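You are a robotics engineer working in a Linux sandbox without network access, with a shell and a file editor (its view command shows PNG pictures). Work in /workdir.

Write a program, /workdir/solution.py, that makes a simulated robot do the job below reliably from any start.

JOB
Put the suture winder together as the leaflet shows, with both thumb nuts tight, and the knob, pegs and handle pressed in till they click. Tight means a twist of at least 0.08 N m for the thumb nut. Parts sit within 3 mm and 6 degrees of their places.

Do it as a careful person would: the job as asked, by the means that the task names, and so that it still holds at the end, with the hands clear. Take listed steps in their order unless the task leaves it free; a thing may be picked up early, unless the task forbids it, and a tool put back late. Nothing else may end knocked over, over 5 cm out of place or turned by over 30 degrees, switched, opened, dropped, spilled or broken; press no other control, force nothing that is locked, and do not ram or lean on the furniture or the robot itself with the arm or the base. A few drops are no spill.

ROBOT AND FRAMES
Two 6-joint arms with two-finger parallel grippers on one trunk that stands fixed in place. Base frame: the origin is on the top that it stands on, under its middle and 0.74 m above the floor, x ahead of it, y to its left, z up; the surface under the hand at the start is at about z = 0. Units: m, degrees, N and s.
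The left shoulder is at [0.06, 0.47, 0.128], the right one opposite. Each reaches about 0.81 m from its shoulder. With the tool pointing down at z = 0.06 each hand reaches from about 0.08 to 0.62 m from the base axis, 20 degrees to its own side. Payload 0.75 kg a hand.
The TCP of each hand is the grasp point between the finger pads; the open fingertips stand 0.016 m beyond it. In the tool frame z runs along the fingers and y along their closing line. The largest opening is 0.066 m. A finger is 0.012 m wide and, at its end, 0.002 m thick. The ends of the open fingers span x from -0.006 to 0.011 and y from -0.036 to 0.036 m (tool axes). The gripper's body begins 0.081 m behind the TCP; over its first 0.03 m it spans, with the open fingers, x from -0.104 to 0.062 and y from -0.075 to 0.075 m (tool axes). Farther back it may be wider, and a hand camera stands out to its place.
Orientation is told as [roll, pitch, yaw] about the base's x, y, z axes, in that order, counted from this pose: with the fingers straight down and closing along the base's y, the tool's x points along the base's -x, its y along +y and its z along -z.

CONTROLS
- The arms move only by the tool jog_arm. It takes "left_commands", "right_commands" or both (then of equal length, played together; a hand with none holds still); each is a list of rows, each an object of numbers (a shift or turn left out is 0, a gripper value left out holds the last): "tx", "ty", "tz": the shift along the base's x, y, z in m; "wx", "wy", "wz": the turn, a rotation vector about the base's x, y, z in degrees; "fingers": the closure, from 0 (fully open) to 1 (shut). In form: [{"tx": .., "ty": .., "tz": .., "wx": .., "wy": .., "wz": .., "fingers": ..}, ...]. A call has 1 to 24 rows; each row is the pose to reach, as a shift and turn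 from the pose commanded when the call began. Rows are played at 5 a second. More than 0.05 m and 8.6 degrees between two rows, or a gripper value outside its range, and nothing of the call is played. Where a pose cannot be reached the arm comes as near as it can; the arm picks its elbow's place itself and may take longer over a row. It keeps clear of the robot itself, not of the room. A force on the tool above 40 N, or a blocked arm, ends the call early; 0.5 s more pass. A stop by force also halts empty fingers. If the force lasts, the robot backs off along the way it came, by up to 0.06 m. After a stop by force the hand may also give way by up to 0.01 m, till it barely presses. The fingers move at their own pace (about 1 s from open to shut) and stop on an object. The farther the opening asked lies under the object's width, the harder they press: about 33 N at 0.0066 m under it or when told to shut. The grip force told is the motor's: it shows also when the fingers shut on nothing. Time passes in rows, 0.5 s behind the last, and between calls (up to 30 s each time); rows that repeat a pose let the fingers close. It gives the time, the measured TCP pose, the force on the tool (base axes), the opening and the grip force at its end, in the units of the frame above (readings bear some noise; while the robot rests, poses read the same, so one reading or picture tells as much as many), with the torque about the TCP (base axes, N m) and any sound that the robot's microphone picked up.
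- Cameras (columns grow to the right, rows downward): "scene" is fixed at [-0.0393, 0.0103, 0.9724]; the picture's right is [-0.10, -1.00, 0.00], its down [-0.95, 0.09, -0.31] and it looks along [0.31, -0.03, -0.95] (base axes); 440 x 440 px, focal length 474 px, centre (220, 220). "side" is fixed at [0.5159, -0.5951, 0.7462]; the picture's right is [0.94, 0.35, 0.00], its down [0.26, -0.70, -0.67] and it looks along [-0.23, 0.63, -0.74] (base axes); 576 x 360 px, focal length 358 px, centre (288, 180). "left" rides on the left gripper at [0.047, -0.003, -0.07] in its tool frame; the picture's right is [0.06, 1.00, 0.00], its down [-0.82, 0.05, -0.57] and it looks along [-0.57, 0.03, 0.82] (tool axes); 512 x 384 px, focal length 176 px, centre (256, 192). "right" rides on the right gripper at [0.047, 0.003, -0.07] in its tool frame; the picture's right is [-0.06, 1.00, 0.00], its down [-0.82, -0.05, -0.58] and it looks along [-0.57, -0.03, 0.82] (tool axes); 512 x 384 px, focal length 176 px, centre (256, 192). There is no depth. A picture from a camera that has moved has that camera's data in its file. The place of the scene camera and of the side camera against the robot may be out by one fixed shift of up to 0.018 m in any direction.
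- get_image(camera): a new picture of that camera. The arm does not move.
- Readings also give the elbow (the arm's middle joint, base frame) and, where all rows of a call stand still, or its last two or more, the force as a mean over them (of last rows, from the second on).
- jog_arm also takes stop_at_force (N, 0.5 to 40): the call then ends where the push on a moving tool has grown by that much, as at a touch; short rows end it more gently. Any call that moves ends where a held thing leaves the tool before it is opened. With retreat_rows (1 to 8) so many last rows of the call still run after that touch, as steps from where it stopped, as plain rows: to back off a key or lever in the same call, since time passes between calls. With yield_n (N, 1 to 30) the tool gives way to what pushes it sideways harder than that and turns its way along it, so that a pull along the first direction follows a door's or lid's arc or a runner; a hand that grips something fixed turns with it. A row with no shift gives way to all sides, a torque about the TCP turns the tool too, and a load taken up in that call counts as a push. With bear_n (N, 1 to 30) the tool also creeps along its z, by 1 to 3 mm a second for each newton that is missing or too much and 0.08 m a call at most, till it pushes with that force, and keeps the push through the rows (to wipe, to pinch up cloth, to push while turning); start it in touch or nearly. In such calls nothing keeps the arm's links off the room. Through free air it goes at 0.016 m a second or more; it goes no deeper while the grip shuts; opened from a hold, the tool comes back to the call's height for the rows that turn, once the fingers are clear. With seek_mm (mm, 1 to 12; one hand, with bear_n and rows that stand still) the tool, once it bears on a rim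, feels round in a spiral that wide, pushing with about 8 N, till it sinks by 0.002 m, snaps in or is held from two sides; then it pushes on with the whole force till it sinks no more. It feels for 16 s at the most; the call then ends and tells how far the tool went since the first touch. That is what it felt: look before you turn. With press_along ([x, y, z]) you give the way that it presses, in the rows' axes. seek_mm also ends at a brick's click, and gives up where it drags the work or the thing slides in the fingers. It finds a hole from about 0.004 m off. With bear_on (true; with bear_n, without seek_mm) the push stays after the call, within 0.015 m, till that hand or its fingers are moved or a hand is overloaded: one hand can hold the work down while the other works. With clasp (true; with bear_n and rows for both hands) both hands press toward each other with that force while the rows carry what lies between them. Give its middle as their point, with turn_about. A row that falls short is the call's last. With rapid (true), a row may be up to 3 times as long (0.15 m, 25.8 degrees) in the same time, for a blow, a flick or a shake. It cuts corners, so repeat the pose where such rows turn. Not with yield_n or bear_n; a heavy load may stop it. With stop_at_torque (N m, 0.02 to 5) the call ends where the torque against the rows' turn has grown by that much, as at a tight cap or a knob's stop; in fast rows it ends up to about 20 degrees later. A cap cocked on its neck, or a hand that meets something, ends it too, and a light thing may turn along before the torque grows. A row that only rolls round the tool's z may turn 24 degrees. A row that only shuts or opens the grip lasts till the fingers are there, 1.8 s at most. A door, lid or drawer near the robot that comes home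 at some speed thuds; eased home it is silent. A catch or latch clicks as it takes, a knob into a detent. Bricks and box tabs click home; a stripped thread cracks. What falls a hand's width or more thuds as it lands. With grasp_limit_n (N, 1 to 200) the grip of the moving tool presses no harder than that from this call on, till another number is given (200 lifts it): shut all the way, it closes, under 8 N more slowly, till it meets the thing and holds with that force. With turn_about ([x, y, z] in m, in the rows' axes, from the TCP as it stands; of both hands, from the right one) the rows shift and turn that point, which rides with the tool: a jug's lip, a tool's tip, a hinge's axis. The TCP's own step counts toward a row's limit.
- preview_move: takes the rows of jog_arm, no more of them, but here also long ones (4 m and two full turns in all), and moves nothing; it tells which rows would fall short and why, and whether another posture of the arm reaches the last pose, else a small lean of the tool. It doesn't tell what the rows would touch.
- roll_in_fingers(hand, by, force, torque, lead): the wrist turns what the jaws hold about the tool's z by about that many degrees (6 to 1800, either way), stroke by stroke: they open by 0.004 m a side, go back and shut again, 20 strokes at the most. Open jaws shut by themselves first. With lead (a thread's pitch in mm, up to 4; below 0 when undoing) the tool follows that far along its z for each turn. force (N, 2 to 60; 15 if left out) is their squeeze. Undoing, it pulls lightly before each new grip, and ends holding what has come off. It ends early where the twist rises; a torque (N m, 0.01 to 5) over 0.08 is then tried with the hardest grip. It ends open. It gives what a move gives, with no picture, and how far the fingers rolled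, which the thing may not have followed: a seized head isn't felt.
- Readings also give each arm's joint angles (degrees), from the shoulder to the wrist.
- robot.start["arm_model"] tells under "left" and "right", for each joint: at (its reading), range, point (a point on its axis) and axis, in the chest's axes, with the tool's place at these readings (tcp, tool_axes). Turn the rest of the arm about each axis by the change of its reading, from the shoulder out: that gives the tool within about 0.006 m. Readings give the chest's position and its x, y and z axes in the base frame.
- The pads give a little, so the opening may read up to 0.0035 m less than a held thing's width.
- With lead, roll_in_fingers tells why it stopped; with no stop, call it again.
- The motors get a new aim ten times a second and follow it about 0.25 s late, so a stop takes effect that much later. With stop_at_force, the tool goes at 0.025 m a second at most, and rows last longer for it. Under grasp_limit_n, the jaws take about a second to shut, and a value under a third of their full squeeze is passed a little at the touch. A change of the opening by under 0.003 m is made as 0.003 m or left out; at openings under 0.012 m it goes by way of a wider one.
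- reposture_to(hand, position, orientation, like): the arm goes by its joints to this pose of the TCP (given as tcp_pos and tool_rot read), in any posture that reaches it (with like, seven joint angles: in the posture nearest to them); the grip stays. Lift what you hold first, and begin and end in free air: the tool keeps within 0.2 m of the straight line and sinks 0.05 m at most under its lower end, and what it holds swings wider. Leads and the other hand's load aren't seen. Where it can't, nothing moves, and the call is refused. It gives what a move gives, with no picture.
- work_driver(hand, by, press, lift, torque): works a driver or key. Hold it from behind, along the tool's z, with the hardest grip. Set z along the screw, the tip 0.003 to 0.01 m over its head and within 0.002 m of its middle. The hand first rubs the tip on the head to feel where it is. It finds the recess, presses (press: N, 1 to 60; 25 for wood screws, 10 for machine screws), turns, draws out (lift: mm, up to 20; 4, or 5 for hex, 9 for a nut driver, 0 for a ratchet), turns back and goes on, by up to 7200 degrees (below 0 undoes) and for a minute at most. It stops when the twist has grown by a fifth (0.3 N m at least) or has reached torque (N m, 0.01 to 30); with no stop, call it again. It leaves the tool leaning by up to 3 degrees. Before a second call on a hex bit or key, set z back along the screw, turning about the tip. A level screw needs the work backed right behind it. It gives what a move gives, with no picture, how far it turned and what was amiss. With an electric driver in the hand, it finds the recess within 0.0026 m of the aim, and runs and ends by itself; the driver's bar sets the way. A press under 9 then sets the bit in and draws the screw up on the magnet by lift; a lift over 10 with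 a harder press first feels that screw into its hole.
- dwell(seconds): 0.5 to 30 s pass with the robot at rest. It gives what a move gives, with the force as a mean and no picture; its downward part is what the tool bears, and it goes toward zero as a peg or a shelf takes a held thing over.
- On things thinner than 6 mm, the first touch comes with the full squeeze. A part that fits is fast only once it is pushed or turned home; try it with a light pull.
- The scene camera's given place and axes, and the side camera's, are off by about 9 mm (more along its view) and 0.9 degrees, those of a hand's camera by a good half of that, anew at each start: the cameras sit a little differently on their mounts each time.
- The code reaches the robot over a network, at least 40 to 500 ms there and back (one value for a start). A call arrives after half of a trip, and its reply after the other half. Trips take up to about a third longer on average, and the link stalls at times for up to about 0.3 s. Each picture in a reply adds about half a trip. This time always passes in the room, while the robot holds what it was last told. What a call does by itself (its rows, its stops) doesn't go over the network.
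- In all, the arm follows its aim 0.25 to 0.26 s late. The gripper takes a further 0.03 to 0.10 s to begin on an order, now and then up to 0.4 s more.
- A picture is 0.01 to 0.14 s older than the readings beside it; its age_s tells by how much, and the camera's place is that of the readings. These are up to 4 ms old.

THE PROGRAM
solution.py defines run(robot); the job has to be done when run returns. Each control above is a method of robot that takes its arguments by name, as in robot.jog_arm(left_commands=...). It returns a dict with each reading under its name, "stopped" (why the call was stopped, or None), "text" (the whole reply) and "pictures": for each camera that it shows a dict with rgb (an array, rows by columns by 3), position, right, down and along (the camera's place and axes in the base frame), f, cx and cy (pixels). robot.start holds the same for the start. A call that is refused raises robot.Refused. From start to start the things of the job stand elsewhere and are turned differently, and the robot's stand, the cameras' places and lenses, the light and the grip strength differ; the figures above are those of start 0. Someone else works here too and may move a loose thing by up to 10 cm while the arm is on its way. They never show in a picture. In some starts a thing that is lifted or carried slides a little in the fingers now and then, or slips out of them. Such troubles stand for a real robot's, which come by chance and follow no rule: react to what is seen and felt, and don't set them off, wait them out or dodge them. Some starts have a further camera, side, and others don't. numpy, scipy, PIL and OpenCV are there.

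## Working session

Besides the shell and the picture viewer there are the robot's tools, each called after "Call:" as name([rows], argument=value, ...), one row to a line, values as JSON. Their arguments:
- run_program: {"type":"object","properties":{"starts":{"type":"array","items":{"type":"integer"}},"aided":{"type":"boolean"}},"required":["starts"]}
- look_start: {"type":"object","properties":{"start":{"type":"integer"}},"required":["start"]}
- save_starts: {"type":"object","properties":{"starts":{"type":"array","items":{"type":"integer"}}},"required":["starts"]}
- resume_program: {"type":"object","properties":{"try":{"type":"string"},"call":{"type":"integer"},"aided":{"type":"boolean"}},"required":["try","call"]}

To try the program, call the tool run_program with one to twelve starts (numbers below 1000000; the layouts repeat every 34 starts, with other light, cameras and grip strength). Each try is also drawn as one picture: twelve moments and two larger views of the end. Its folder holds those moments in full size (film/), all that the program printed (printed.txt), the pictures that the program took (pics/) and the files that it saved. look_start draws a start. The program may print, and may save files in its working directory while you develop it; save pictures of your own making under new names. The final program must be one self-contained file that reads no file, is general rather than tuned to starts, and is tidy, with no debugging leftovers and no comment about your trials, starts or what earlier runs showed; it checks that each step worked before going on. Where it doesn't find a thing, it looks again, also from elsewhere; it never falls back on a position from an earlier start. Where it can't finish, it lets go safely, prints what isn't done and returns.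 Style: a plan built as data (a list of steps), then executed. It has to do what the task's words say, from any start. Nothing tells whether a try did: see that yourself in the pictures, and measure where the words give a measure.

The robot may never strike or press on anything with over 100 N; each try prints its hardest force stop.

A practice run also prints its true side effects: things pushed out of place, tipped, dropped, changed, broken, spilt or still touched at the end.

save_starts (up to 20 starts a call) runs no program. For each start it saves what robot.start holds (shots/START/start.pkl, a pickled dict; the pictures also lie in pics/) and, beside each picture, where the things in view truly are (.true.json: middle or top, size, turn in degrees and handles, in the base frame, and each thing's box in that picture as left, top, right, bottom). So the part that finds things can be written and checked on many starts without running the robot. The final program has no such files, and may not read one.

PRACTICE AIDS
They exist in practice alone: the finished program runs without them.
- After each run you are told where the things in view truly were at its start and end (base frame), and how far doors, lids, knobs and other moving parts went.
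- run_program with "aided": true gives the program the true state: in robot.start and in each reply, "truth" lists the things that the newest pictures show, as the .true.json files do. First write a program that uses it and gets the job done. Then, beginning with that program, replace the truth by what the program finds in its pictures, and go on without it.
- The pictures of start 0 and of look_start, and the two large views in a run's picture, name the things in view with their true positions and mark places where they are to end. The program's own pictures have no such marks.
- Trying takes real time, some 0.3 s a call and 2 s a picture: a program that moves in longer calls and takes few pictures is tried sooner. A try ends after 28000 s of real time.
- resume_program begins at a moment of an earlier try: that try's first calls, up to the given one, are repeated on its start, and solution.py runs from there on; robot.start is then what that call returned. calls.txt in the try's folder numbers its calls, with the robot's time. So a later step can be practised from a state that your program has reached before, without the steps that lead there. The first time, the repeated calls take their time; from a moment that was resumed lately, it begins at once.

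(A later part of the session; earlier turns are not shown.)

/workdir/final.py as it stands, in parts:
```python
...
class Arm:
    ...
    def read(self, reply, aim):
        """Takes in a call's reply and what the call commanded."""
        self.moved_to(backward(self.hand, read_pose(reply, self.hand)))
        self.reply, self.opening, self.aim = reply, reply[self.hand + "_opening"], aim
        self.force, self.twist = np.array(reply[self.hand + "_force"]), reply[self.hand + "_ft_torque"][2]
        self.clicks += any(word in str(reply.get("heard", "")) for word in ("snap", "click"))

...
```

```bash
cd /workdir && echo '{}' > dev/faults.txt && python3 tools/build.py | tail -2 && diff tmp/final_061.py final.py; cp final.py tmp/final_066.py && rm -rf tmp/src_066 && cp -r src tmp/src_066 && cp final.py solution.py && awk 'length>120' solution.py | wc -l
```

```text
unused const _
undefined set() lines 2723
2257c2257
< PITCH, TIGHT = 1 * MM, 0.125
---
> PITCH, TIGHT, HARD_DOWN = 1 * MM, 0.125, 0.2
2589,2590c2589,2590
<     def firm(self, arm):
<         """Turns on by a few degrees; whether the twist holds at well over what is asked for."""
---
>     def firm(self, arm, enough):
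>         """Turns on by a few degrees, or till the twist is enough; whether it holds at well over what is asked for."""
2592c2592
<         for _ in range(5):
---
>         while len(twists) < 6 and sum(twist > enough for twist in twists) < 2:
2595,2597c2595
<             if sum(twist > TIGHT for twist in twists) == 2:
<                 return True
<         return False
---
>         return sum(twist > TIGHT for twist in twists) >= 2
2607c2605
<                 return self.firm(arm)
---
>                 return self.firm(arm, TIGHT)
2611,2612c2609,2613
<         """Turns a nut stroke by stroke; whether it gets tight by the time that it must be down."""
<         arm = stance.arm
---
>         """Turns a nut stroke by stroke; whether it gets tight by the time that it must be down.
> 
>         Once it feels snug, a last short turn with a new grip draws it home and checks the twist again.
>         """
>         arm, snug = stance.arm, False
2614c2615
<         while height > -0.003:
---
>         while snug or height > -0.003:
2618c2619,2620
<             tight = self.stroke(nut, stance, last - first, (20 if height > 0.0023 else 7) * DEG)
---
>             step = (20 if height > 0.0023 else 7) * DEG
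>             tight = self.firm(arm, HARD_DOWN) if snug else self.stroke(nut, stance, last - first, step)
2623c2625
<             if tight:
---
>             if tight and snug:
2624a2627
>             snug = tight
0
```

Call:
run_program(starts=[128,129,130,131,132,133,134,135,136,137,138,139])

```text
start 128: the program ran to its end; ended at 1398 s after 778 calls; force stops 1, the hardest at 40 N; side effects: none; picture: runs/066_start128/film.png
truly, at the start (base frame, m): winder base middle [0.412, -0.048, 0.04], turned 86.0 degrees; yellow line reel middle [0.422, 0.292, 0.055], turned -86.0 degrees; reel axle middle [0.363, 0.365, 0.022], turned 154.0 degrees; guide roller middle [0.235, -0.052, 0.01], turned -63.0 degrees; winding wheel middle [0.235, -0.202, 0.014], turned 154.0 degrees; crank wheel middle [0.442, -0.479, 0.014], turned 33.0 degrees; axle knob middle [0.321, 0.303, 0.022], turned 145.0 degrees; thumb nut middle [0.429, -0.251, 0.006], turned -91.0 degrees; thumb nut middle [0.551, -0.266, 0.006], turned -145.0 degrees; winding peg middle [0.339, -0.244, 0.038], turned -73.0 degrees; winding peg middle [0.353, -0.287, 0.038], turned -73.0 degrees; crank handle middle [0.174, -0.035, 0.008], turned -53.0 degrees; peg block middle [0.353, -0.287, 0.009], turned -73.0 degrees; spool rest middle [0.389, 0.315, 0.017], turned -125.0 degrees; leaflet middle [0.632, -0.015, 0.133], turned -90.0 degrees
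truly, at the end (base frame, m): winder base middle [0.412, -0.048, 0.04], turned 86.0 degrees; yellow line reel middle [0.38, -0.132, 0.061], turned 176.0 degrees; reel axle middle [0.381, -0.136, 0.066], turned 176.0 degrees; guide roller middle [0.464, -0.14, 0.062], turned 139.0 degrees; winding wheel middle [0.449, -0.02, 0.032], turned -93.0 degrees; crank wheel middle [0.407, 0.045, 0.032], turned 87.0 degrees; axle knob middle [0.383, -0.106, 0.066], turned -4.0 degrees; thumb nut middle [0.407, 0.045, 0.053], turned -179.0 degrees; thumb nut middle [0.449, -0.02, 0.053], turned 111.0 degrees; winding peg middle [0.447, -0.049, 0.052], turned 174.0 degrees; winding peg middle [0.451, 0.009, 0.052], turned -135.0 degrees; crank handle middle [0.408, 0.07, 0.043], turned 93.0 degrees; spool rest middle [0.389, 0.315, 0.017], turned -125.0 degrees; peg block middle [0.353, -0.287, 0.009], turned -72.0 degrees
Done: mount the reel.
Done: mount the axle.
Mishap with the knob: the left arm stopped in row 3 (left hand): the force on the tool passed its limit at 40 N (the readings are from after the stop); the commanded pose is now the measured one.
Done: mount the knob.
Done: mount the roller.
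Done: mount the winding wheel.
Done: mount the crank wheel.
Done: mount the first nut.
Done: tighten the first nut.
Done: mount the second nut.
Done: tighten the second nut.
Done: mount the handle.
Done: mount the first peg.
Done: mount the second peg.
Done: straighten the winding wheel.
Done: straighten the crank wheel.

start 129: the program ran to its end; ended at 1160 s after 637 calls; force stops 0; side effects: none; picture: runs/066_start129/film.png
truly, at the start (base frame, m): winder base middle [0.358, -0.015, 0.04], turned -90.0 degrees; yellow line reel middle [0.423, 0.269, 0.055], turned -80.0 degrees; reel axle middle [0.357, 0.335, 0.022], turned 160.0 degrees; guide roller middle [0.165, 0.218, 0.01], turned -25.0 degrees; winding wheel middle [0.556, -0.252, 0.014], turned -68.0 degrees; crank wheel middle [0.509, -0.459, 0.014], turned -126.0 degrees; axle knob middle [0.322, 0.27, 0.022], turned 151.0 degrees; thumb nut middle [0.21, 0.082, 0.006], turned 91.0 degrees; thumb nut middle [0.274, -0.358, 0.006], turned -72.0 degrees; winding peg middle [0.223, -0.188, 0.038], turned -88.0 degrees; crank handle middle [0.414, -0.211, 0.008], turned 133.0 degrees; spool rest middle [0.388, 0.289, 0.017], turned -119.0 degrees; peg block middle [0.224, -0.233, 0.009], turned -88.0 degrees; leaflet middle [0.625, 0.032, 0.133], turned -92.0 degrees
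truly, at the end (base frame, m): winder base middle [0.358, -0.015, 0.04], turned -90.0 degrees; yellow line reel middle [0.384, 0.073, 0.061], turned 0.0 degrees; reel axle middle [0.383, 0.074, 0.066], turned 0.0 degrees; guide roller middle [0.3, 0.073, 0.062], turned 45.0 degrees; winding wheel middle [0.323, -0.045, 0.032], turned -90.0 degrees; crank wheel middle [0.37, -0.107, 0.032], turned -91.0 degrees; axle knob middle [0.383, 0.045, 0.066], turned 180.0 degrees; thumb nut middle [0.37, -0.107, 0.053], turned 81.0 degrees; thumb nut middle [0.323, -0.045, 0.053], turned -122.0 degrees; winding peg middle [0.323, -0.075, 0.052], turned 137.0 degrees; winding peg middle [0.323, -0.017, 0.052], turned -28.0 degrees; crank handle middle [0.369, -0.132, 0.043], turned -87.0 degrees; spool rest middle [0.388, 0.289, 0.017], turned -119.0 degrees; peg block middle [0.223, -0.234, 0.009], turned -87.0 degrees
Done: mount the reel.
Done: mount the axle.
Done: mount the knob.
Done: mount the roller.
Mishap with the winding wheel: the winding wheel isn't where it was seen.
Done: mount the winding wheel.
Done: mount the crank wheel.
Done: mount the first nut.
Done: tighten the first nut.
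Done: mount the second nut.
Done: tighten the second nut.
Done: mount the handle.
Done: mount the first peg.
Done: mount the second peg.
Done: straighten the winding wheel.
Done: straighten the crank wheel.

start 130: the program ran to its end; ended at 1222 s after 602 calls; force stops 0; side effects: none; picture: runs/066_start130/film.png
truly, at the start (base frame, m): winder base middle [0.377, 0.001, 0.04], turned -87.0 degrees; yellow line reel middle [0.434, 0.263, 0.055], turned -50.0 degrees; reel axle middle [0.343, 0.286, 0.022], turned -170.0 degrees; guide roller middle [0.271, 0.186, 0.01], turned -5.0 degrees; winding wheel middle [0.179, -0.088, 0.014], turned -22.0 degrees; crank wheel middle [0.619, -0.274, 0.014], turned 96.0 degrees; axle knob middle [0.346, 0.212, 0.022], turned -179.0 degrees; thumb nut middle [0.274, -0.247, 0.006], turned -117.0 degrees; thumb nut middle [0.307, -0.186, 0.006], turned -49.0 degrees; winding peg middle [0.363, -0.25, 0.038], turned -96.0 degrees; winding peg middle [0.358, -0.294, 0.038], turned -96.0 degrees; crank handle middle [0.229, -0.28, 0.008], turned 19.0 degrees; spool rest middle [0.394, 0.262, 0.017], turned -89.0 degrees; peg block middle [0.358, -0.294, 0.009], turned -96.0 degrees; leaflet middle [0.61, -0.003, 0.133], turned -89.0 degrees
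truly, at the end (base frame, m): winder base middle [0.377, 0.001, 0.04], turned -87.0 degrees; yellow line reel middle [0.398, 0.089, 0.061], turned 3.0 degrees; reel axle middle [0.397, 0.091, 0.066], turned 3.0 degrees; guide roller middle [0.315, 0.085, 0.062], turned -83.0 degrees; winding wheel middle [0.344, -0.031, 0.032], turned -88.0 degrees; crank wheel middle [0.395, -0.09, 0.032], turned -86.0 degrees; axle knob middle [0.399, 0.061, 0.066], turned -177.0 degrees; thumb nut middle [0.394, -0.091, 0.053], turned 109.0 degrees; thumb nut middle [0.344, -0.031, 0.053], turned -156.0 degrees; winding peg middle [0.342, -0.002, 0.052], turned -19.0 degrees; winding peg middle [0.345, -0.06, 0.052], turned 124.0 degrees; crank handle middle [0.396, -0.115, 0.043], turned -67.0 degrees; peg block middle [0.357, -0.296, 0.009], turned -97.0 degrees; spool rest middle [0.393, 0.262, 0.017], turned -88.0 degrees
Done: mount the reel.
Done: mount the axle.
Done: mount the knob.
Done: mount the roller.
Done: mount the winding wheel.
Done: mount the crank wheel.
Done: mount the first nut.
Done: tighten the first nut.
Done: mount the second nut.
Done: tighten the second nut.
Done: mount the handle.
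Done: mount the first peg.
Done: mount the second peg.
Done: straighten the winding wheel.
Done: straighten the crank wheel.

start 131: the program ran to its end; ended at 1154 s after 658 calls; force stops 0; side effects: none; picture: runs/066_start131/film.png
truly, at the start (base frame, m): winder base middle [0.271, -0.034, 0.04], turned 100.0 degrees; yellow line reel middle [0.436, 0.278, 0.055], turned -79.0 degrees; reel axle middle [0.368, 0.342, 0.022], turned 161.0 degrees; guide roller middle [0.176, 0.276, 0.01], turned -39.0 degrees; winding wheel middle [0.453, -0.187, 0.014], turned 144.0 degrees; crank wheel middle [0.503, -0.427, 0.014], turned -52.0 degrees; axle knob middle [0.335, 0.276, 0.022], turned 152.0 degrees; thumb nut middle [0.409, -0.38, 0.006], turned -67.0 degrees; thumb nut middle [0.376, -0.283, 0.006], turned 52.0 degrees; winding peg middle [0.298, -0.284, 0.038], turned -86.0 degrees; winding peg middle [0.301, -0.329, 0.038], turned -86.0 degrees; crank handle middle [0.21, -0.309, 0.008], turned -123.0 degrees; spool rest middle [0.401, 0.296, 0.017], turned -118.0 degrees; peg block middle [0.301, -0.329, 0.009], turned -86.0 degrees; leaflet middle [0.632, -0.038, 0.133], turned -90.0 degrees
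truly, at the end (base frame, m): winder base middle [0.271, -0.034, 0.04], turned 100.0 degrees; yellow line reel middle [0.262, -0.124, 0.061], turned -170.0 degrees; reel axle middle [0.262, -0.127, 0.066], turned 10.0 degrees; guide roller middle [0.344, -0.111, 0.062], turned 111.0 degrees; winding wheel middle [0.3, 0.001, 0.032], turned -80.0 degrees; crank wheel middle [0.243, 0.055, 0.032], turned 100.0 degrees; axle knob middle [0.257, -0.098, 0.066], turned 10.0 degrees; thumb nut middle [0.3, 0.001, 0.053], turned 164.0 degrees; thumb nut middle [0.243, 0.055, 0.053], turned -149.0 degrees; winding peg middle [0.295, 0.029, 0.052], turned 9.0 degrees; winding peg middle [0.305, -0.028, 0.052], turned -55.0 degrees; crank handle middle [0.239, 0.079, 0.043], turned -95.0 degrees; peg block middle [0.301, -0.33, 0.009], turned -86.0 degrees; spool rest middle [0.402, 0.296, 0.017], turned -118.0 degrees
Done: mount the reel.
Done: mount the axle.
Done: mount the knob.
Done: mount the roller.
Done: mount the winding wheel.
Done: mount the crank wheel.
Done: mount the first nut.
Done: tighten the first nut.
Mishap with the second nut: the second nut isn't where it was seen.
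Done: mount the second nut.
Done: tighten the second nut.
Done: mount the handle.
Done: mount the first peg.
Done: mount the second peg.
Done: straighten the winding wheel.
Done: straighten the crank wheel.

start 132: the program ran to its end; ended at 1230 s after 676 calls; force stops 0; side effects: none; picture: runs/066_start132/film.png
truly, at the start (base frame, m): winder base middle [0.41, -0.027, 0.04], turned -93.0 degrees; yellow line reel middle [0.383, 0.281, 0.055], turned -81.0 degrees; reel axle middle [0.318, 0.348, 0.022], turned 159.0 degrees; guide roller middle [0.255, 0.154, 0.01], turned 98.0 degrees; winding wheel middle [0.138, -0.088, 0.014], turned -30.0 degrees; crank wheel middle [0.08, -0.272, 0.014], turned -9.0 degrees; axle knob middle [0.282, 0.282, 0.022], turned 150.0 degrees; thumb nut middle [0.231, 0.062, 0.006], turned 139.0 degrees; thumb nut middle [0.33, -0.228, 0.006], turned 54.0 degrees; winding peg middle [0.41, -0.224, 0.038], turned -104.0 degrees; winding peg middle [0.399, -0.267, 0.038], turned -104.0 degrees; crank handle middle [0.235, -0.283, 0.008], turned 159.0 degrees; spool rest middle [0.348, 0.301, 0.017], turned -120.0 degrees; peg block middle [0.399, -0.267, 0.009], turned -104.0 degrees; leaflet middle [0.635, -0.002, 0.133], turned -90.0 degrees
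truly, at the end (base frame, m): winder base middle [0.41, -0.027, 0.04], turned -93.0 degrees; yellow line reel middle [0.44, 0.058, 0.061], turned -3.0 degrees; reel axle middle [0.439, 0.06, 0.066], turned -3.0 degrees; guide roller middle [0.356, 0.063, 0.062], turned -14.0 degrees; winding wheel middle [0.373, -0.055, 0.032], turned -92.0 degrees; crank wheel middle [0.417, -0.12, 0.032], turned -91.0 degrees; axle knob middle [0.438, 0.031, 0.066], turned 176.0 degrees; thumb nut middle [0.417, -0.12, 0.053], turned 138.0 degrees; thumb nut middle [0.373, -0.056, 0.053], turned -49.0 degrees; winding peg middle [0.372, -0.084, 0.052], turned 5.0 degrees; winding peg middle [0.374, -0.026, 0.052], turned -63.0 degrees; crank handle middle [0.416, -0.145, 0.043], turned -57.0 degrees; spool rest middle [0.348, 0.301, 0.017], turned -120.0 degrees; peg block middle [0.398, -0.267, 0.009], turned -104.0 degrees
Done: mount the reel.
Done: mount the axle.
Done: mount the knob.
Done: mount the roller.
Done: mount the winding wheel.
Done: mount the crank wheel.
Done: mount the first nut.
Done: tighten the first nut.
Done: mount the second nut.
Done: tighten the second nut.
Done: mount the handle.
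Done: mount the first peg.
Done: mount the second peg.
Done: straighten the winding wheel.
Done: straighten the crank wheel.

start 133: the program ran to its end; ended at 1198 s after 678 calls; force stops 0; side effects: none; picture: runs/066_start133/film.png
truly, at the start (base frame, m): winder base middle [0.244, 0.061, 0.04], turned -179.0 degrees; yellow line reel middle [0.412, 0.287, 0.055], turned -45.0 degrees; reel axle middle [0.32, 0.303, 0.022], turned -165.0 degrees; guide roller middle [0.123, 0.193, 0.01], turned 172.0 degrees; winding wheel middle [0.114, -0.192, 0.014], turned -99.0 degrees; crank wheel middle [0.569, -0.337, 0.014], turned -89.0 degrees; axle knob middle [0.329, 0.229, 0.022], turned -174.0 degrees; thumb nut middle [0.228, -0.433, 0.006], turned -74.0 degrees; thumb nut middle [0.229, -0.283, 0.006], turned 141.0 degrees; winding peg middle [0.347, -0.208, 0.038], turned -73.0 degrees; winding peg middle [0.36, -0.251, 0.038], turned -73.0 degrees; crank handle middle [0.239, -0.198, 0.008], turned -76.0 degrees; peg block middle [0.36, -0.251, 0.009], turned -73.0 degrees; leaflet middle [0.602, -0.027, 0.133], turned -86.0 degrees; spool rest middle [0.372, 0.283, 0.017], turned -84.0 degrees
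truly, at the end (base frame, m): winder base middle [0.244, 0.061, 0.04], turned -179.0 degrees; yellow line reel middle [0.331, 0.037, 0.061], turned -89.0 degrees; reel axle middle [0.334, 0.037, 0.066], turned -89.0 degrees; guide roller middle [0.332, 0.119, 0.062], turned 162.0 degrees; winding wheel middle [0.214, 0.095, 0.032], turned 0.0 degrees; crank wheel middle [0.151, 0.048, 0.032], turned -178.0 degrees; axle knob middle [0.304, 0.036, 0.066], turned -89.0 degrees; thumb nut middle [0.213, 0.095, 0.053], turned 86.0 degrees; thumb nut middle [0.151, 0.048, 0.053], turned 75.0 degrees; winding peg middle [0.185, 0.095, 0.052], turned 101.0 degrees; winding peg middle [0.243, 0.095, 0.052], turned -124.0 degrees; crank handle middle [0.127, 0.047, 0.043], turned -13.0 degrees; spool rest middle [0.376, 0.284, 0.017], turned -84.0 degrees; peg block middle [0.359, -0.251, 0.009], turned -73.0 degrees
Done: mount the reel.
Done: mount the axle.
Done: mount the knob.
Done: mount the roller.
Done: mount the winding wheel.
Mishap with the crank wheel: the crank wheel slipped out of the right hand.
Done: mount the crank wheel.
Done: mount the first nut.
Done: tighten the first nut.
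Done: mount the second nut.
Done: tighten the second nut.
Done: mount the handle.
Done: mount the first peg.
Done: mount the second peg.
Done: straighten the winding wheel.
Done: straighten the crank wheel.

start 134: the program ran to its end; ended at 1009 s after 605 calls; force stops 0; side effects: none; picture: runs/066_start134/film.png
truly, at the start (base frame, m): winder base middle [0.358, -0.002, 0.04], turned -94.0 degrees; yellow line reel middle [0.428, 0.259, 0.055], turned -61.0 degrees; reel axle middle [0.344, 0.3, 0.022], turned 179.0 degrees; guide roller middle [0.254, 0.196, 0.01], turned 73.0 degrees; winding wheel middle [0.16, -0.045, 0.014], turned 66.0 degrees; crank wheel middle [0.194, -0.243, 0.014], turned -167.0 degrees; axle knob middle [0.332, 0.226, 0.022], turned 170.0 degrees; thumb nut middle [0.493, -0.181, 0.006], turned -133.0 degrees; thumb nut middle [0.481, -0.275, 0.006], turned 7.0 degrees; winding peg middle [0.302, -0.23, 0.038], turned -104.0 degrees; winding peg middle [0.291, -0.274, 0.038], turned -104.0 degrees; crank handle middle [0.494, -0.446, 0.008], turned 146.0 degrees; spool rest middle [0.388, 0.266, 0.017], turned -100.0 degrees; peg block middle [0.291, -0.274, 0.009], turned -104.0 degrees; leaflet middle [0.632, -0.015, 0.133], turned -90.0 degrees
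truly, at the end (base frame, m): winder base middle [0.358, -0.002, 0.04], turned -94.0 degrees; yellow line reel middle [0.391, 0.083, 0.061], turned -5.0 degrees; reel axle middle [0.39, 0.085, 0.066], turned -4.0 degrees; guide roller middle [0.307, 0.089, 0.062], turned -40.0 degrees; winding wheel middle [0.321, -0.03, 0.032], turned -93.0 degrees; crank wheel middle [0.364, -0.095, 0.032], turned -94.0 degrees; axle knob middle [0.388, 0.055, 0.066], turned 176.0 degrees; thumb nut middle [0.321, -0.03, 0.053], turned -133.0 degrees; thumb nut middle [0.363, -0.095, 0.053], turned -27.0 degrees; winding peg middle [0.323, -0.002, 0.053], turned -84.0 degrees; winding peg middle [0.32, -0.059, 0.053], turned -79.0 degrees; crank handle middle [0.362, -0.12, 0.043], turned -80.0 degrees; peg block middle [0.289, -0.276, 0.009], turned -104.0 degrees; spool rest middle [0.388, 0.266, 0.017], turned -100.0 degrees
Done: mount the reel.
Done: mount the axle.
Done: mount the knob.
Done: mount the roller.
Done: mount the winding wheel.
Done: mount the crank wheel.
Done: mount the first nut.
Done: tighten the first nut.
Done: mount the second nut.
Done: tighten the second nut.
Done: mount the handle.
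Done: mount the first peg.
Done: mount the second peg.
Done: straighten the winding wheel.
Done: straighten the crank wheel.

start 135: the program ran to its end; ended at 1077 s after 607 calls; force stops 0; side effects: none; picture: runs/066_start135/film.png
truly, at the start (base frame, m): winder base middle [0.374, -0.018, 0.04], turned -75.0 degrees; yellow line reel middle [0.415, 0.301, 0.055], turned -34.0 degrees; reel axle middle [0.321, 0.299, 0.022], turned -154.0 degrees; guide roller middle [0.117, 0.009, 0.01], turned 109.0 degrees; winding wheel middle [0.43, -0.243, 0.014], turned -90.0 degrees; crank wheel middle [0.423, -0.342, 0.014], turned -98.0 degrees; axle knob middle [0.345, 0.228, 0.022], turned -163.0 degrees; thumb nut middle [0.501, -0.305, 0.006], turned 166.0 degrees; thumb nut middle [0.15, -0.139, 0.006], turned -7.0 degrees; winding peg middle [0.293, -0.273, 0.038], turned -77.0 degrees; winding peg middle [0.303, -0.317, 0.038], turned -77.0 degrees; crank handle middle [0.559, -0.341, 0.008], turned 20.0 degrees; spool rest middle [0.377, 0.289, 0.017], turned -73.0 degrees; peg block middle [0.303, -0.317, 0.009], turned -77.0 degrees; leaflet middle [0.63, -0.053, 0.133], turned -89.0 degrees
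truly, at the end (base frame, m): winder base middle [0.374, -0.018, 0.04], turned -75.0 degrees; yellow line reel middle [0.377, 0.072, 0.061], turned 15.0 degrees; reel axle middle [0.375, 0.073, 0.066], turned 15.0 degrees; guide roller middle [0.295, 0.051, 0.062], turned -107.0 degrees; winding wheel middle [0.348, -0.056, 0.032], turned 104.0 degrees; crank wheel middle [0.41, -0.105, 0.032], turned -76.0 degrees; axle knob middle [0.383, 0.045, 0.066], turned 15.0 degrees; thumb nut middle [0.348, -0.056, 0.053], turned -59.0 degrees; thumb nut middle [0.409, -0.105, 0.053], turned 159.0 degrees; winding peg middle [0.341, -0.028, 0.052], turned 1.0 degrees; winding peg middle [0.355, -0.084, 0.052], turned -57.0 degrees; crank handle middle [0.416, -0.129, 0.043], turned -88.0 degrees; peg block middle [0.302, -0.318, 0.009], turned -77.0 degrees; spool rest middle [0.377, 0.29, 0.017], turned -73.0 degrees
Done: mount the reel.
Mishap with the axle: the axle isn't where it was seen.
Done: mount the axle.
Done: mount the knob.
Done: mount the roller.
Done: mount the winding wheel.
Done: mount the crank wheel.
Done: mount the first nut.
Done: tighten the first nut.
Done: mount the second nut.
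Done: tighten the second nut.
Done: mount the handle.
Done: mount the first peg.
Done: mount the second peg.
Done: straighten the winding wheel.
Done: straighten the crank wheel.

start 136: the program ran to its end; ended at 1170 s after 637 calls; force stops 0; side effects: none; picture: runs/066_start136/film.png
truly, at the start (base frame, m): winder base middle [0.284, 0.02, 0.04], turned -157.0 degrees; yellow line reel middle [0.413, 0.284, 0.055], turned -42.0 degrees; reel axle middle [0.32, 0.295, 0.022], turned -162.0 degrees; guide roller middle [0.21, 0.256, 0.01], turned 73.0 degrees; winding wheel middle [0.402, -0.301, 0.014], turned -75.0 degrees; crank wheel middle [0.21, -0.365, 0.014], turned -91.0 degrees; axle knob middle [0.333, 0.221, 0.022], turned -171.0 degrees; thumb nut middle [0.139, -0.276, 0.006], turned 112.0 degrees; thumb nut middle [0.406, -0.205, 0.006], turned 65.0 degrees; winding peg middle [0.307, -0.191, 0.038], turned -93.0 degrees; winding peg middle [0.304, -0.236, 0.038], turned -93.0 degrees; crank handle middle [0.226, -0.227, 0.008], turned 171.0 degrees; spool rest middle [0.374, 0.277, 0.017], turned -81.0 degrees; peg block middle [0.304, -0.236, 0.009], turned -93.0 degrees; leaflet middle [0.631, -0.013, 0.133], turned -90.0 degrees
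truly, at the end (base frame, m): winder base middle [0.284, 0.02, 0.04], turned -157.0 degrees; yellow line reel middle [0.374, 0.03, 0.061], turned -67.0 degrees; reel axle middle [0.375, 0.032, 0.066], turned -67.0 degrees; guide roller middle [0.342, 0.108, 0.062], turned 57.0 degrees; winding wheel middle [0.242, 0.04, 0.032], turned 23.0 degrees; crank wheel middle [0.204, -0.027, 0.032], turned -155.0 degrees; axle knob middle [0.348, 0.02, 0.066], turned -67.0 degrees; thumb nut middle [0.204, -0.028, 0.053], turned -156.0 degrees; thumb nut middle [0.243, 0.04, 0.053], turned 43.0 degrees; winding peg middle [0.269, 0.05, 0.053], turned 160.0 degrees; winding peg middle [0.215, 0.029, 0.052], turned -17.0 degrees; crank handle middle [0.181, -0.038, 0.043], turned -150.0 degrees; spool rest middle [0.374, 0.278, 0.017], turned -81.0 degrees; peg block middle [0.304, -0.237, 0.009], turned -92.0 degrees
Done: mount the reel.
Done: mount the axle.
Done: mount the knob.
Done: mount the roller.
Done: mount the winding wheel.
Done: mount the crank wheel.
Done: mount the first nut.
Done: tighten the first nut.
Mishap with the second nut: the second nut isn't where it was seen.
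Done: mount the second nut.
Done: tighten the second nut.
Done: mount the handle.
Done: mount the first peg.
Done: mount the second peg.
Done: straighten the winding wheel.
Done: straighten the crank wheel.

start 137: the program ran to its end; ended at 1001 s after 592 calls; force stops 0; side effects: none; picture: runs/066_start137/film.png
truly, at the start (base frame, m): winder base middle [0.351, 0.006, 0.04], turned -98.0 degrees; yellow line reel middle [0.41, 0.369, 0.055], turned -49.0 degrees; reel axle middle [0.319, 0.392, 0.022], turned -169.0 degrees; guide roller middle [0.217, 0.171, 0.01], turned 59.0 degrees; winding wheel middle [0.122, 0.062, 0.014], turned 81.0 degrees; crank wheel middle [0.046, -0.157, 0.014], turned -132.0 degrees; axle knob middle [0.323, 0.317, 0.022], turned -178.0 degrees; thumb nut middle [0.175, -0.241, 0.006], turned -93.0 degrees; thumb nut middle [0.328, -0.405, 0.006], turned -163.0 degrees; winding peg middle [0.346, -0.204, 0.038], turned -107.0 degrees; winding peg middle [0.334, -0.247, 0.038], turned -107.0 degrees; crank handle middle [0.156, -0.147, 0.008], turned -154.0 degrees; peg block middle [0.333, -0.247, 0.009], turned -107.0 degrees; leaflet middle [0.583, 0.008, 0.133], turned -91.0 degrees; spool rest middle [0.37, 0.368, 0.017], turned -88.0 degrees
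truly, at the end (base frame, m): winder base middle [0.351, 0.006, 0.04], turned -98.0 degrees; yellow line reel middle [0.389, 0.09, 0.061], turned -8.0 degrees; reel axle middle [0.388, 0.092, 0.066], turned -8.0 degrees; guide roller middle [0.306, 0.101, 0.062], turned 112.0 degrees; winding wheel middle [0.313, -0.018, 0.032], turned 82.0 degrees; crank wheel middle [0.351, -0.086, 0.032], turned -98.0 degrees; axle knob middle [0.384, 0.063, 0.066], turned -8.0 degrees; thumb nut middle [0.313, -0.019, 0.053], turned 4.0 degrees; thumb nut middle [0.351, -0.087, 0.053], turned 130.0 degrees; winding peg middle [0.309, -0.046, 0.052], turned -69.0 degrees; winding peg middle [0.316, 0.011, 0.052], turned -76.0 degrees; crank handle middle [0.348, -0.111, 0.043], turned -70.0 degrees; spool rest middle [0.369, 0.368, 0.017], turned -88.0 degrees; peg block middle [0.333, -0.247, 0.009], turned -107.0 degrees
Done: mount the reel.
Done: mount the axle.
Done: mount the knob.
Done: mount the roller.
Done: mount the winding wheel.
Done: mount the crank wheel.
Done: mount the first nut.
Done: tighten the first nut.
Done: mount the second nut.
Done: tighten the second nut.
Done: mount the handle.
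Done: mount the first peg.
Done: mount the second peg.
Done: straighten the winding wheel.
Done: straighten the crank wheel.

start 138: the program ran to its end; ended at 1029 s after 619 calls; force stops 0; side effects: none; picture: runs/066_start138/film.png
truly, at the start (base frame, m): winder base middle [0.314, -0.003, 0.04], turned -86.0 degrees; yellow line reel middle [0.328, 0.254, 0.055], turned -48.0 degrees; reel axle middle [0.237, 0.275, 0.022], turned -168.0 degrees; guide roller middle [0.155, 0.317, 0.01], turned 47.0 degrees; winding wheel middle [0.374, -0.419, 0.014], turned -110.0 degrees; crank wheel middle [0.063, -0.12, 0.014], turned -155.0 degrees; axle knob middle [0.242, 0.2, 0.022], turned -177.0 degrees; thumb nut middle [0.129, -0.252, 0.006], turned 11.0 degrees; thumb nut middle [0.581, -0.297, 0.006], turned -111.0 degrees; winding peg middle [0.41, -0.215, 0.038], turned -92.0 degrees; winding peg middle [0.408, -0.26, 0.038], turned -92.0 degrees; crank handle middle [0.218, -0.219, 0.008], turned -113.0 degrees; spool rest middle [0.288, 0.252, 0.017], turned -87.0 degrees; leaflet middle [0.532, 0.105, 0.133], turned -91.0 degrees; peg block middle [0.408, -0.26, 0.009], turned -92.0 degrees
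truly, at the end (base frame, m): winder base middle [0.314, -0.003, 0.04], turned -86.0 degrees; yellow line reel middle [0.333, 0.086, 0.061], turned 4.0 degrees; reel axle middle [0.332, 0.088, 0.066], turned 4.0 degrees; guide roller middle [0.249, 0.079, 0.062], turned -59.0 degrees; winding wheel middle [0.281, -0.036, 0.032], turned -85.0 degrees; crank wheel middle [0.333, -0.094, 0.032], turned -85.0 degrees; axle knob middle [0.334, 0.058, 0.066], turned 4.0 degrees; thumb nut middle [0.332, -0.095, 0.053], turned 156.0 degrees; thumb nut middle [0.281, -0.036, 0.053], turned 24.0 degrees; winding peg middle [0.283, -0.064, 0.053], turned -105.0 degrees; winding peg middle [0.278, -0.007, 0.053], turned -64.0 degrees; crank handle middle [0.335, -0.119, 0.043], turned -62.0 degrees; spool rest middle [0.289, 0.257, 0.017], turned -86.0 degrees; peg block middle [0.407, -0.261, 0.009], turned -92.0 degrees
Done: mount the reel.
Done: mount the axle.
Done: mount the knob.
Done: mount the roller.
Done: mount the winding wheel.
Mishap with the crank wheel: the crank wheel slipped out of the right hand.
Mishap with the crank wheel: the crank wheel isn't where it was seen.
Done: mount the crank wheel.
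Done: mount the first nut.
Done: tighten the first nut.
Done: mount the second nut.
Done: tighten the second nut.
Done: mount the handle.
Done: mount the first peg.
Done: mount the second peg.
Done: straighten the winding wheel.
Done: straighten the crank wheel.

start 139: the program ran to its end; ended at 1027 s after 630 calls; force stops 0; side effects: none; picture: runs/066_start139/film.png
truly, at the start (base frame, m): winder base middle [0.345, 0.009, 0.04], turned -85.0 degrees; yellow line reel middle [0.428, 0.32, 0.055], turned -55.0 degrees; reel axle middle [0.339, 0.351, 0.022], turned -175.0 degrees; guide roller middle [0.198, -0.123, 0.01], turned 66.0 degrees; winding wheel middle [0.453, -0.228, 0.014], turned -114.0 degrees; crank wheel middle [0.497, -0.383, 0.014], turned -15.0 degrees; axle knob middle [0.336, 0.277, 0.022], turned 176.0 degrees; thumb nut middle [0.118, -0.277, 0.006], turned -16.0 degrees; thumb nut middle [0.342, -0.224, 0.006], turned 110.0 degrees; winding peg middle [0.217, -0.191, 0.038], turned -63.0 degrees; winding peg middle [0.237, -0.231, 0.038], turned -63.0 degrees; crank handle middle [0.386, -0.359, 0.008], turned -80.0 degrees; peg block middle [0.237, -0.231, 0.009], turned -63.0 degrees; spool rest middle [0.388, 0.322, 0.017], turned -94.0 degrees; leaflet middle [0.633, -0.008, 0.133], turned -89.0 degrees
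truly, at the end (base frame, m): winder base middle [0.345, 0.009, 0.04], turned -85.0 degrees; yellow line reel middle [0.363, 0.098, 0.061], turned 5.0 degrees; reel axle middle [0.362, 0.101, 0.066], turned 5.0 degrees; guide roller middle [0.28, 0.091, 0.062], turned 142.0 degrees; winding wheel middle [0.313, -0.023, 0.032], turned 95.0 degrees; crank wheel middle [0.365, -0.081, 0.032], turned -86.0 degrees; axle knob middle [0.365, 0.072, 0.066], turned 5.0 degrees; thumb nut middle [0.313, -0.024, 0.053], turned 152.0 degrees; thumb nut middle [0.365, -0.082, 0.053], turned 176.0 degrees; winding peg middle [0.31, 0.005, 0.053], turned -48.0 degrees; winding peg middle [0.315, -0.052, 0.052], turned 175.0 degrees; crank handle middle [0.367, -0.106, 0.043], turned -72.0 degrees; spool rest middle [0.389, 0.322, 0.017], turned -93.0 degrees; peg block middle [0.235, -0.234, 0.009], turned -63.0 degrees
Done: mount the reel.
Done: mount the axle.
Done: mount the knob.
Done: mount the roller.
Done: mount the winding wheel.
Done: mount the crank wheel.
Done: mount the first nut.
Done: tighten the first nut.
Done: mount the second nut.
Done: tighten the second nut.
Done: mount the handle.
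Done: mount the first peg.
Done: mount the second peg.
Done: straighten the winding wheel.
Done: straighten the crank wheel.
```

```bash
cd /workdir && python3 - <<'E'
t=open('tmp/check063.py').read()
i=t.index('R={');j=t.index('names=')
new='''R={
128:"412 -48 86|380 -132 61|381 -136 66|464 -140 62|449 -20 32 -93|407 45 32 87|383 -106 66|407 45 53|449 -20 53|447 -49 52|451 9 52|408 70 43",
129:"358 -15 -90|384 73 61|383 74 66|300 73 62|323 -45 32 -90|370 -107 32 -91|383 45 66|370 -107 53|323 -45 53|323 -75 52|323 -17 52|369 -132 43",
130:"377 1 -87|398 89 61|397 91 66|315 85 62|344 -31 32 -88|395 -90 32 -86|399 61 66|394 -91 53|344 -31 53|342 -2 52|345 -60 52|396 -115 43",
131:"271 -34 100|262 -124 61|262 -127 66|344 -111 62|300 1 32 -80|243 55 32 100|257 -98 66|300 1 53|243 55 53|295 29 52|305 -28 52|239 79 43",
132:"410 -27 -93|440 58 61|439 60 66|356 63 62|373 -55 32 -92|417 -120 32 -91|438 31 66|417 -120 53|373 -56 53|372 -84 52|374 -26 52|416 -145 43",
133:"244 61 -179|331 37 61|334 37 66|332 119 62|214 95 32 0|151 48 32 -178|304 36 66|213 95 53|151 48 53|185 95 52|243 95 52|127 47 43",
134:"358 -2 -94|391 83 61|390 85 66|307 89 62|321 -30 32 -93|364 -95 32 -94|388 55 66|321 -30 53|363 -95 53|323 -2 53|320 -59 53|362 -120 43",
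135:"374 -18 -75|377 72 61|375 73 66|295 51 62|348 -56 32 104|410 -105 32 -76|383 45 66|348 -56 53|409 -105 53|341 -28 52|355 -84 52|416 -129 43",
136:"284 20 -157|374 30 61|375 32 66|342 108 62|242 40 32 23|204 -27 32 -155|348 20 66|204 -28 53|243 40 53|269 50 53|215 29 52|181 -38 43",
137:"351 6 -98|389 90 61|388 92 66|306 101 62|313 -18 32 82|351 -86 32 -98|384 63 66|313 -19 53|351 -87 53|309 -46 52|316 11 52|348 -111 43",
138:"314 -3 -86|333 86 61|332 88 66|249 79 62|281 -36 32 -85|333 -94 32 -85|334 58 66|332 -95 53|281 -36 53|283 -64 53|278 -7 53|335 -119 43",
139:"345 9 -85|363 98 61|362 101 66|280 91 62|313 -23 32 95|365 -81 32 -86|365 72 66|313 -24 53|365 -82 53|310 5 53|315 -52 52|367 -106 43"}
'''
open('tmp/check066.py','w').write(t[:i]+new+t[j:])
E
python3 tmp/check066.py; cmp solution.py final.py && cmp solution.py runs/066_start128/solution.py && echo same; grep -nE "log\(|state\(|# dev|truth|open\(|pickle" solution.py
```

```text
128 white turn 1.0 red turn 1.0
129 white turn 0.0 red turn -1.0
130 white turn -1.0 red turn 1.0
131 white turn 0.0 red turn 0.0
132 white turn 1.0 red turn 2.0
133 white turn -1.0 red turn 1.0
134 white turn 1.0 red turn 0.0
135 white turn -1.0 red turn -1.0
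136 white turn 0.0 red turn 2.0
137 white turn 0.0 red turn 0.0
138 white turn 1.0 red turn 1.0
139 white turn 0.0 red turn -1.0
reel    [-86.9  25.8  61. ] worst off 2.2
axle    [-89.3  24.7  66. ] worst off 1.6
roller  [-87.6 -58.1  62. ] worst off 2.1
white   [ 30.  -34.9  32. ] worst off 1.5
red     [92.2 12.1 32. ] worst off 2.0
knob    [-59.5  25.   66. ] worst off 1.6
nutA    [ 30.2 -34.9  53. ] worst off 1.0
nutB    [92.5 11.9 53. ] worst off 1.4
pegA    [  1.1 -35.   52. ] worst off 2.1
pegB    [ 58.9 -35.   52. ] worst off 2.1
handle  [117.2  12.2  43. ] worst off 2.2
same
270:        with np.errstate(all="ignore"):
347:    logs = np.log(np.maximum(rgb, 0) + 10.0)
713:    with np.errstate(invalid="ignore"):
```

View /workdir/runs/066_start128/film.png

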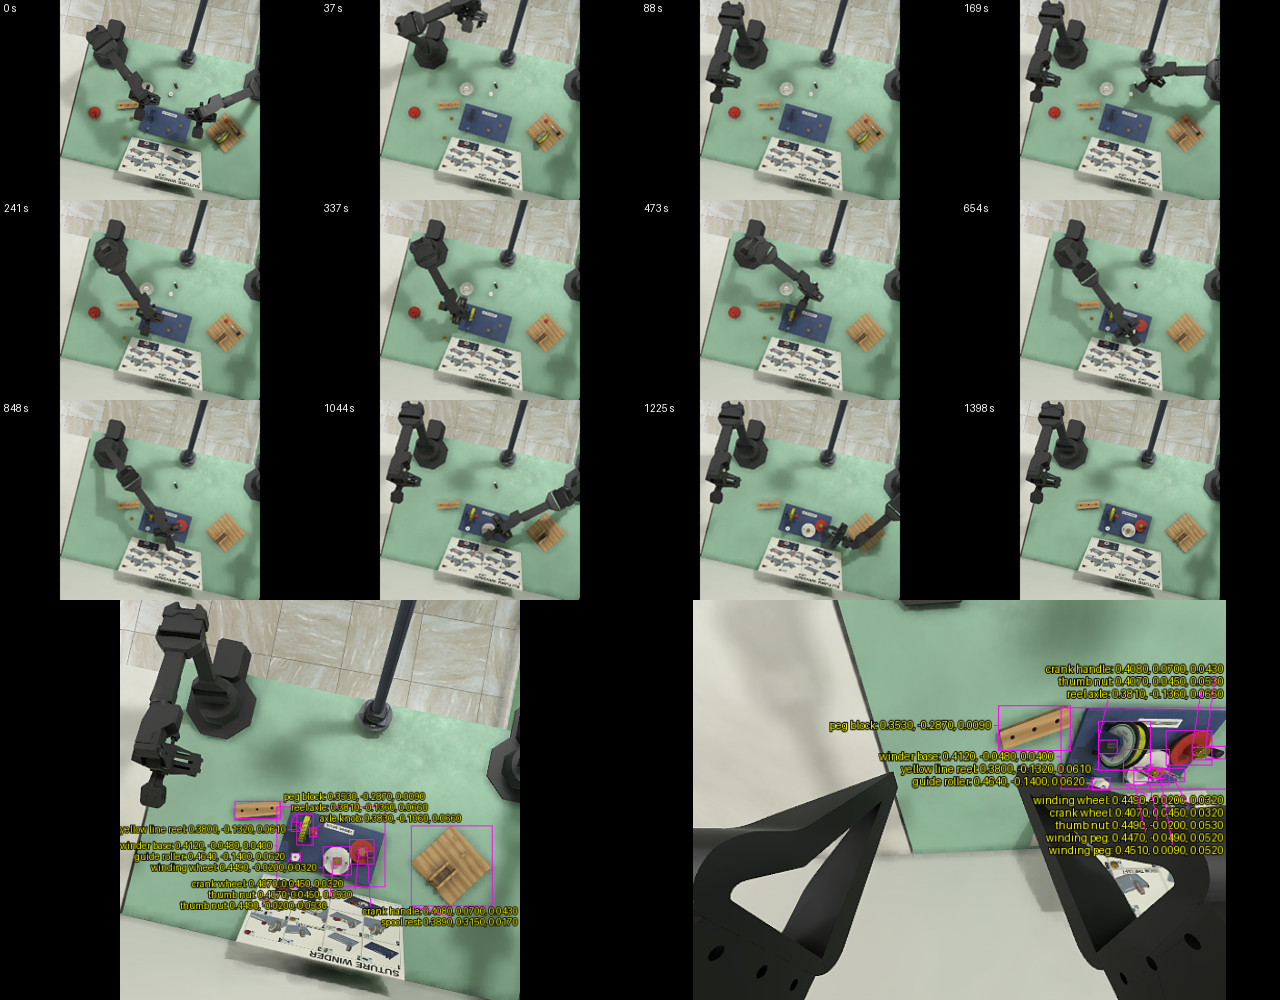

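```bash
cd /workdir && cmp solution.py tmp/final_066.py && echo identical && python3 -m py_compile solution.py && echo compiles && wc -l solution.py && grep -nE "open\(|pickle|np\.load|imread|imwrite|truth|\.save\(" solution.py; ls -d runs/066_* | wc -l
```

```text
identical
compiles
2723 solution.py
12
```

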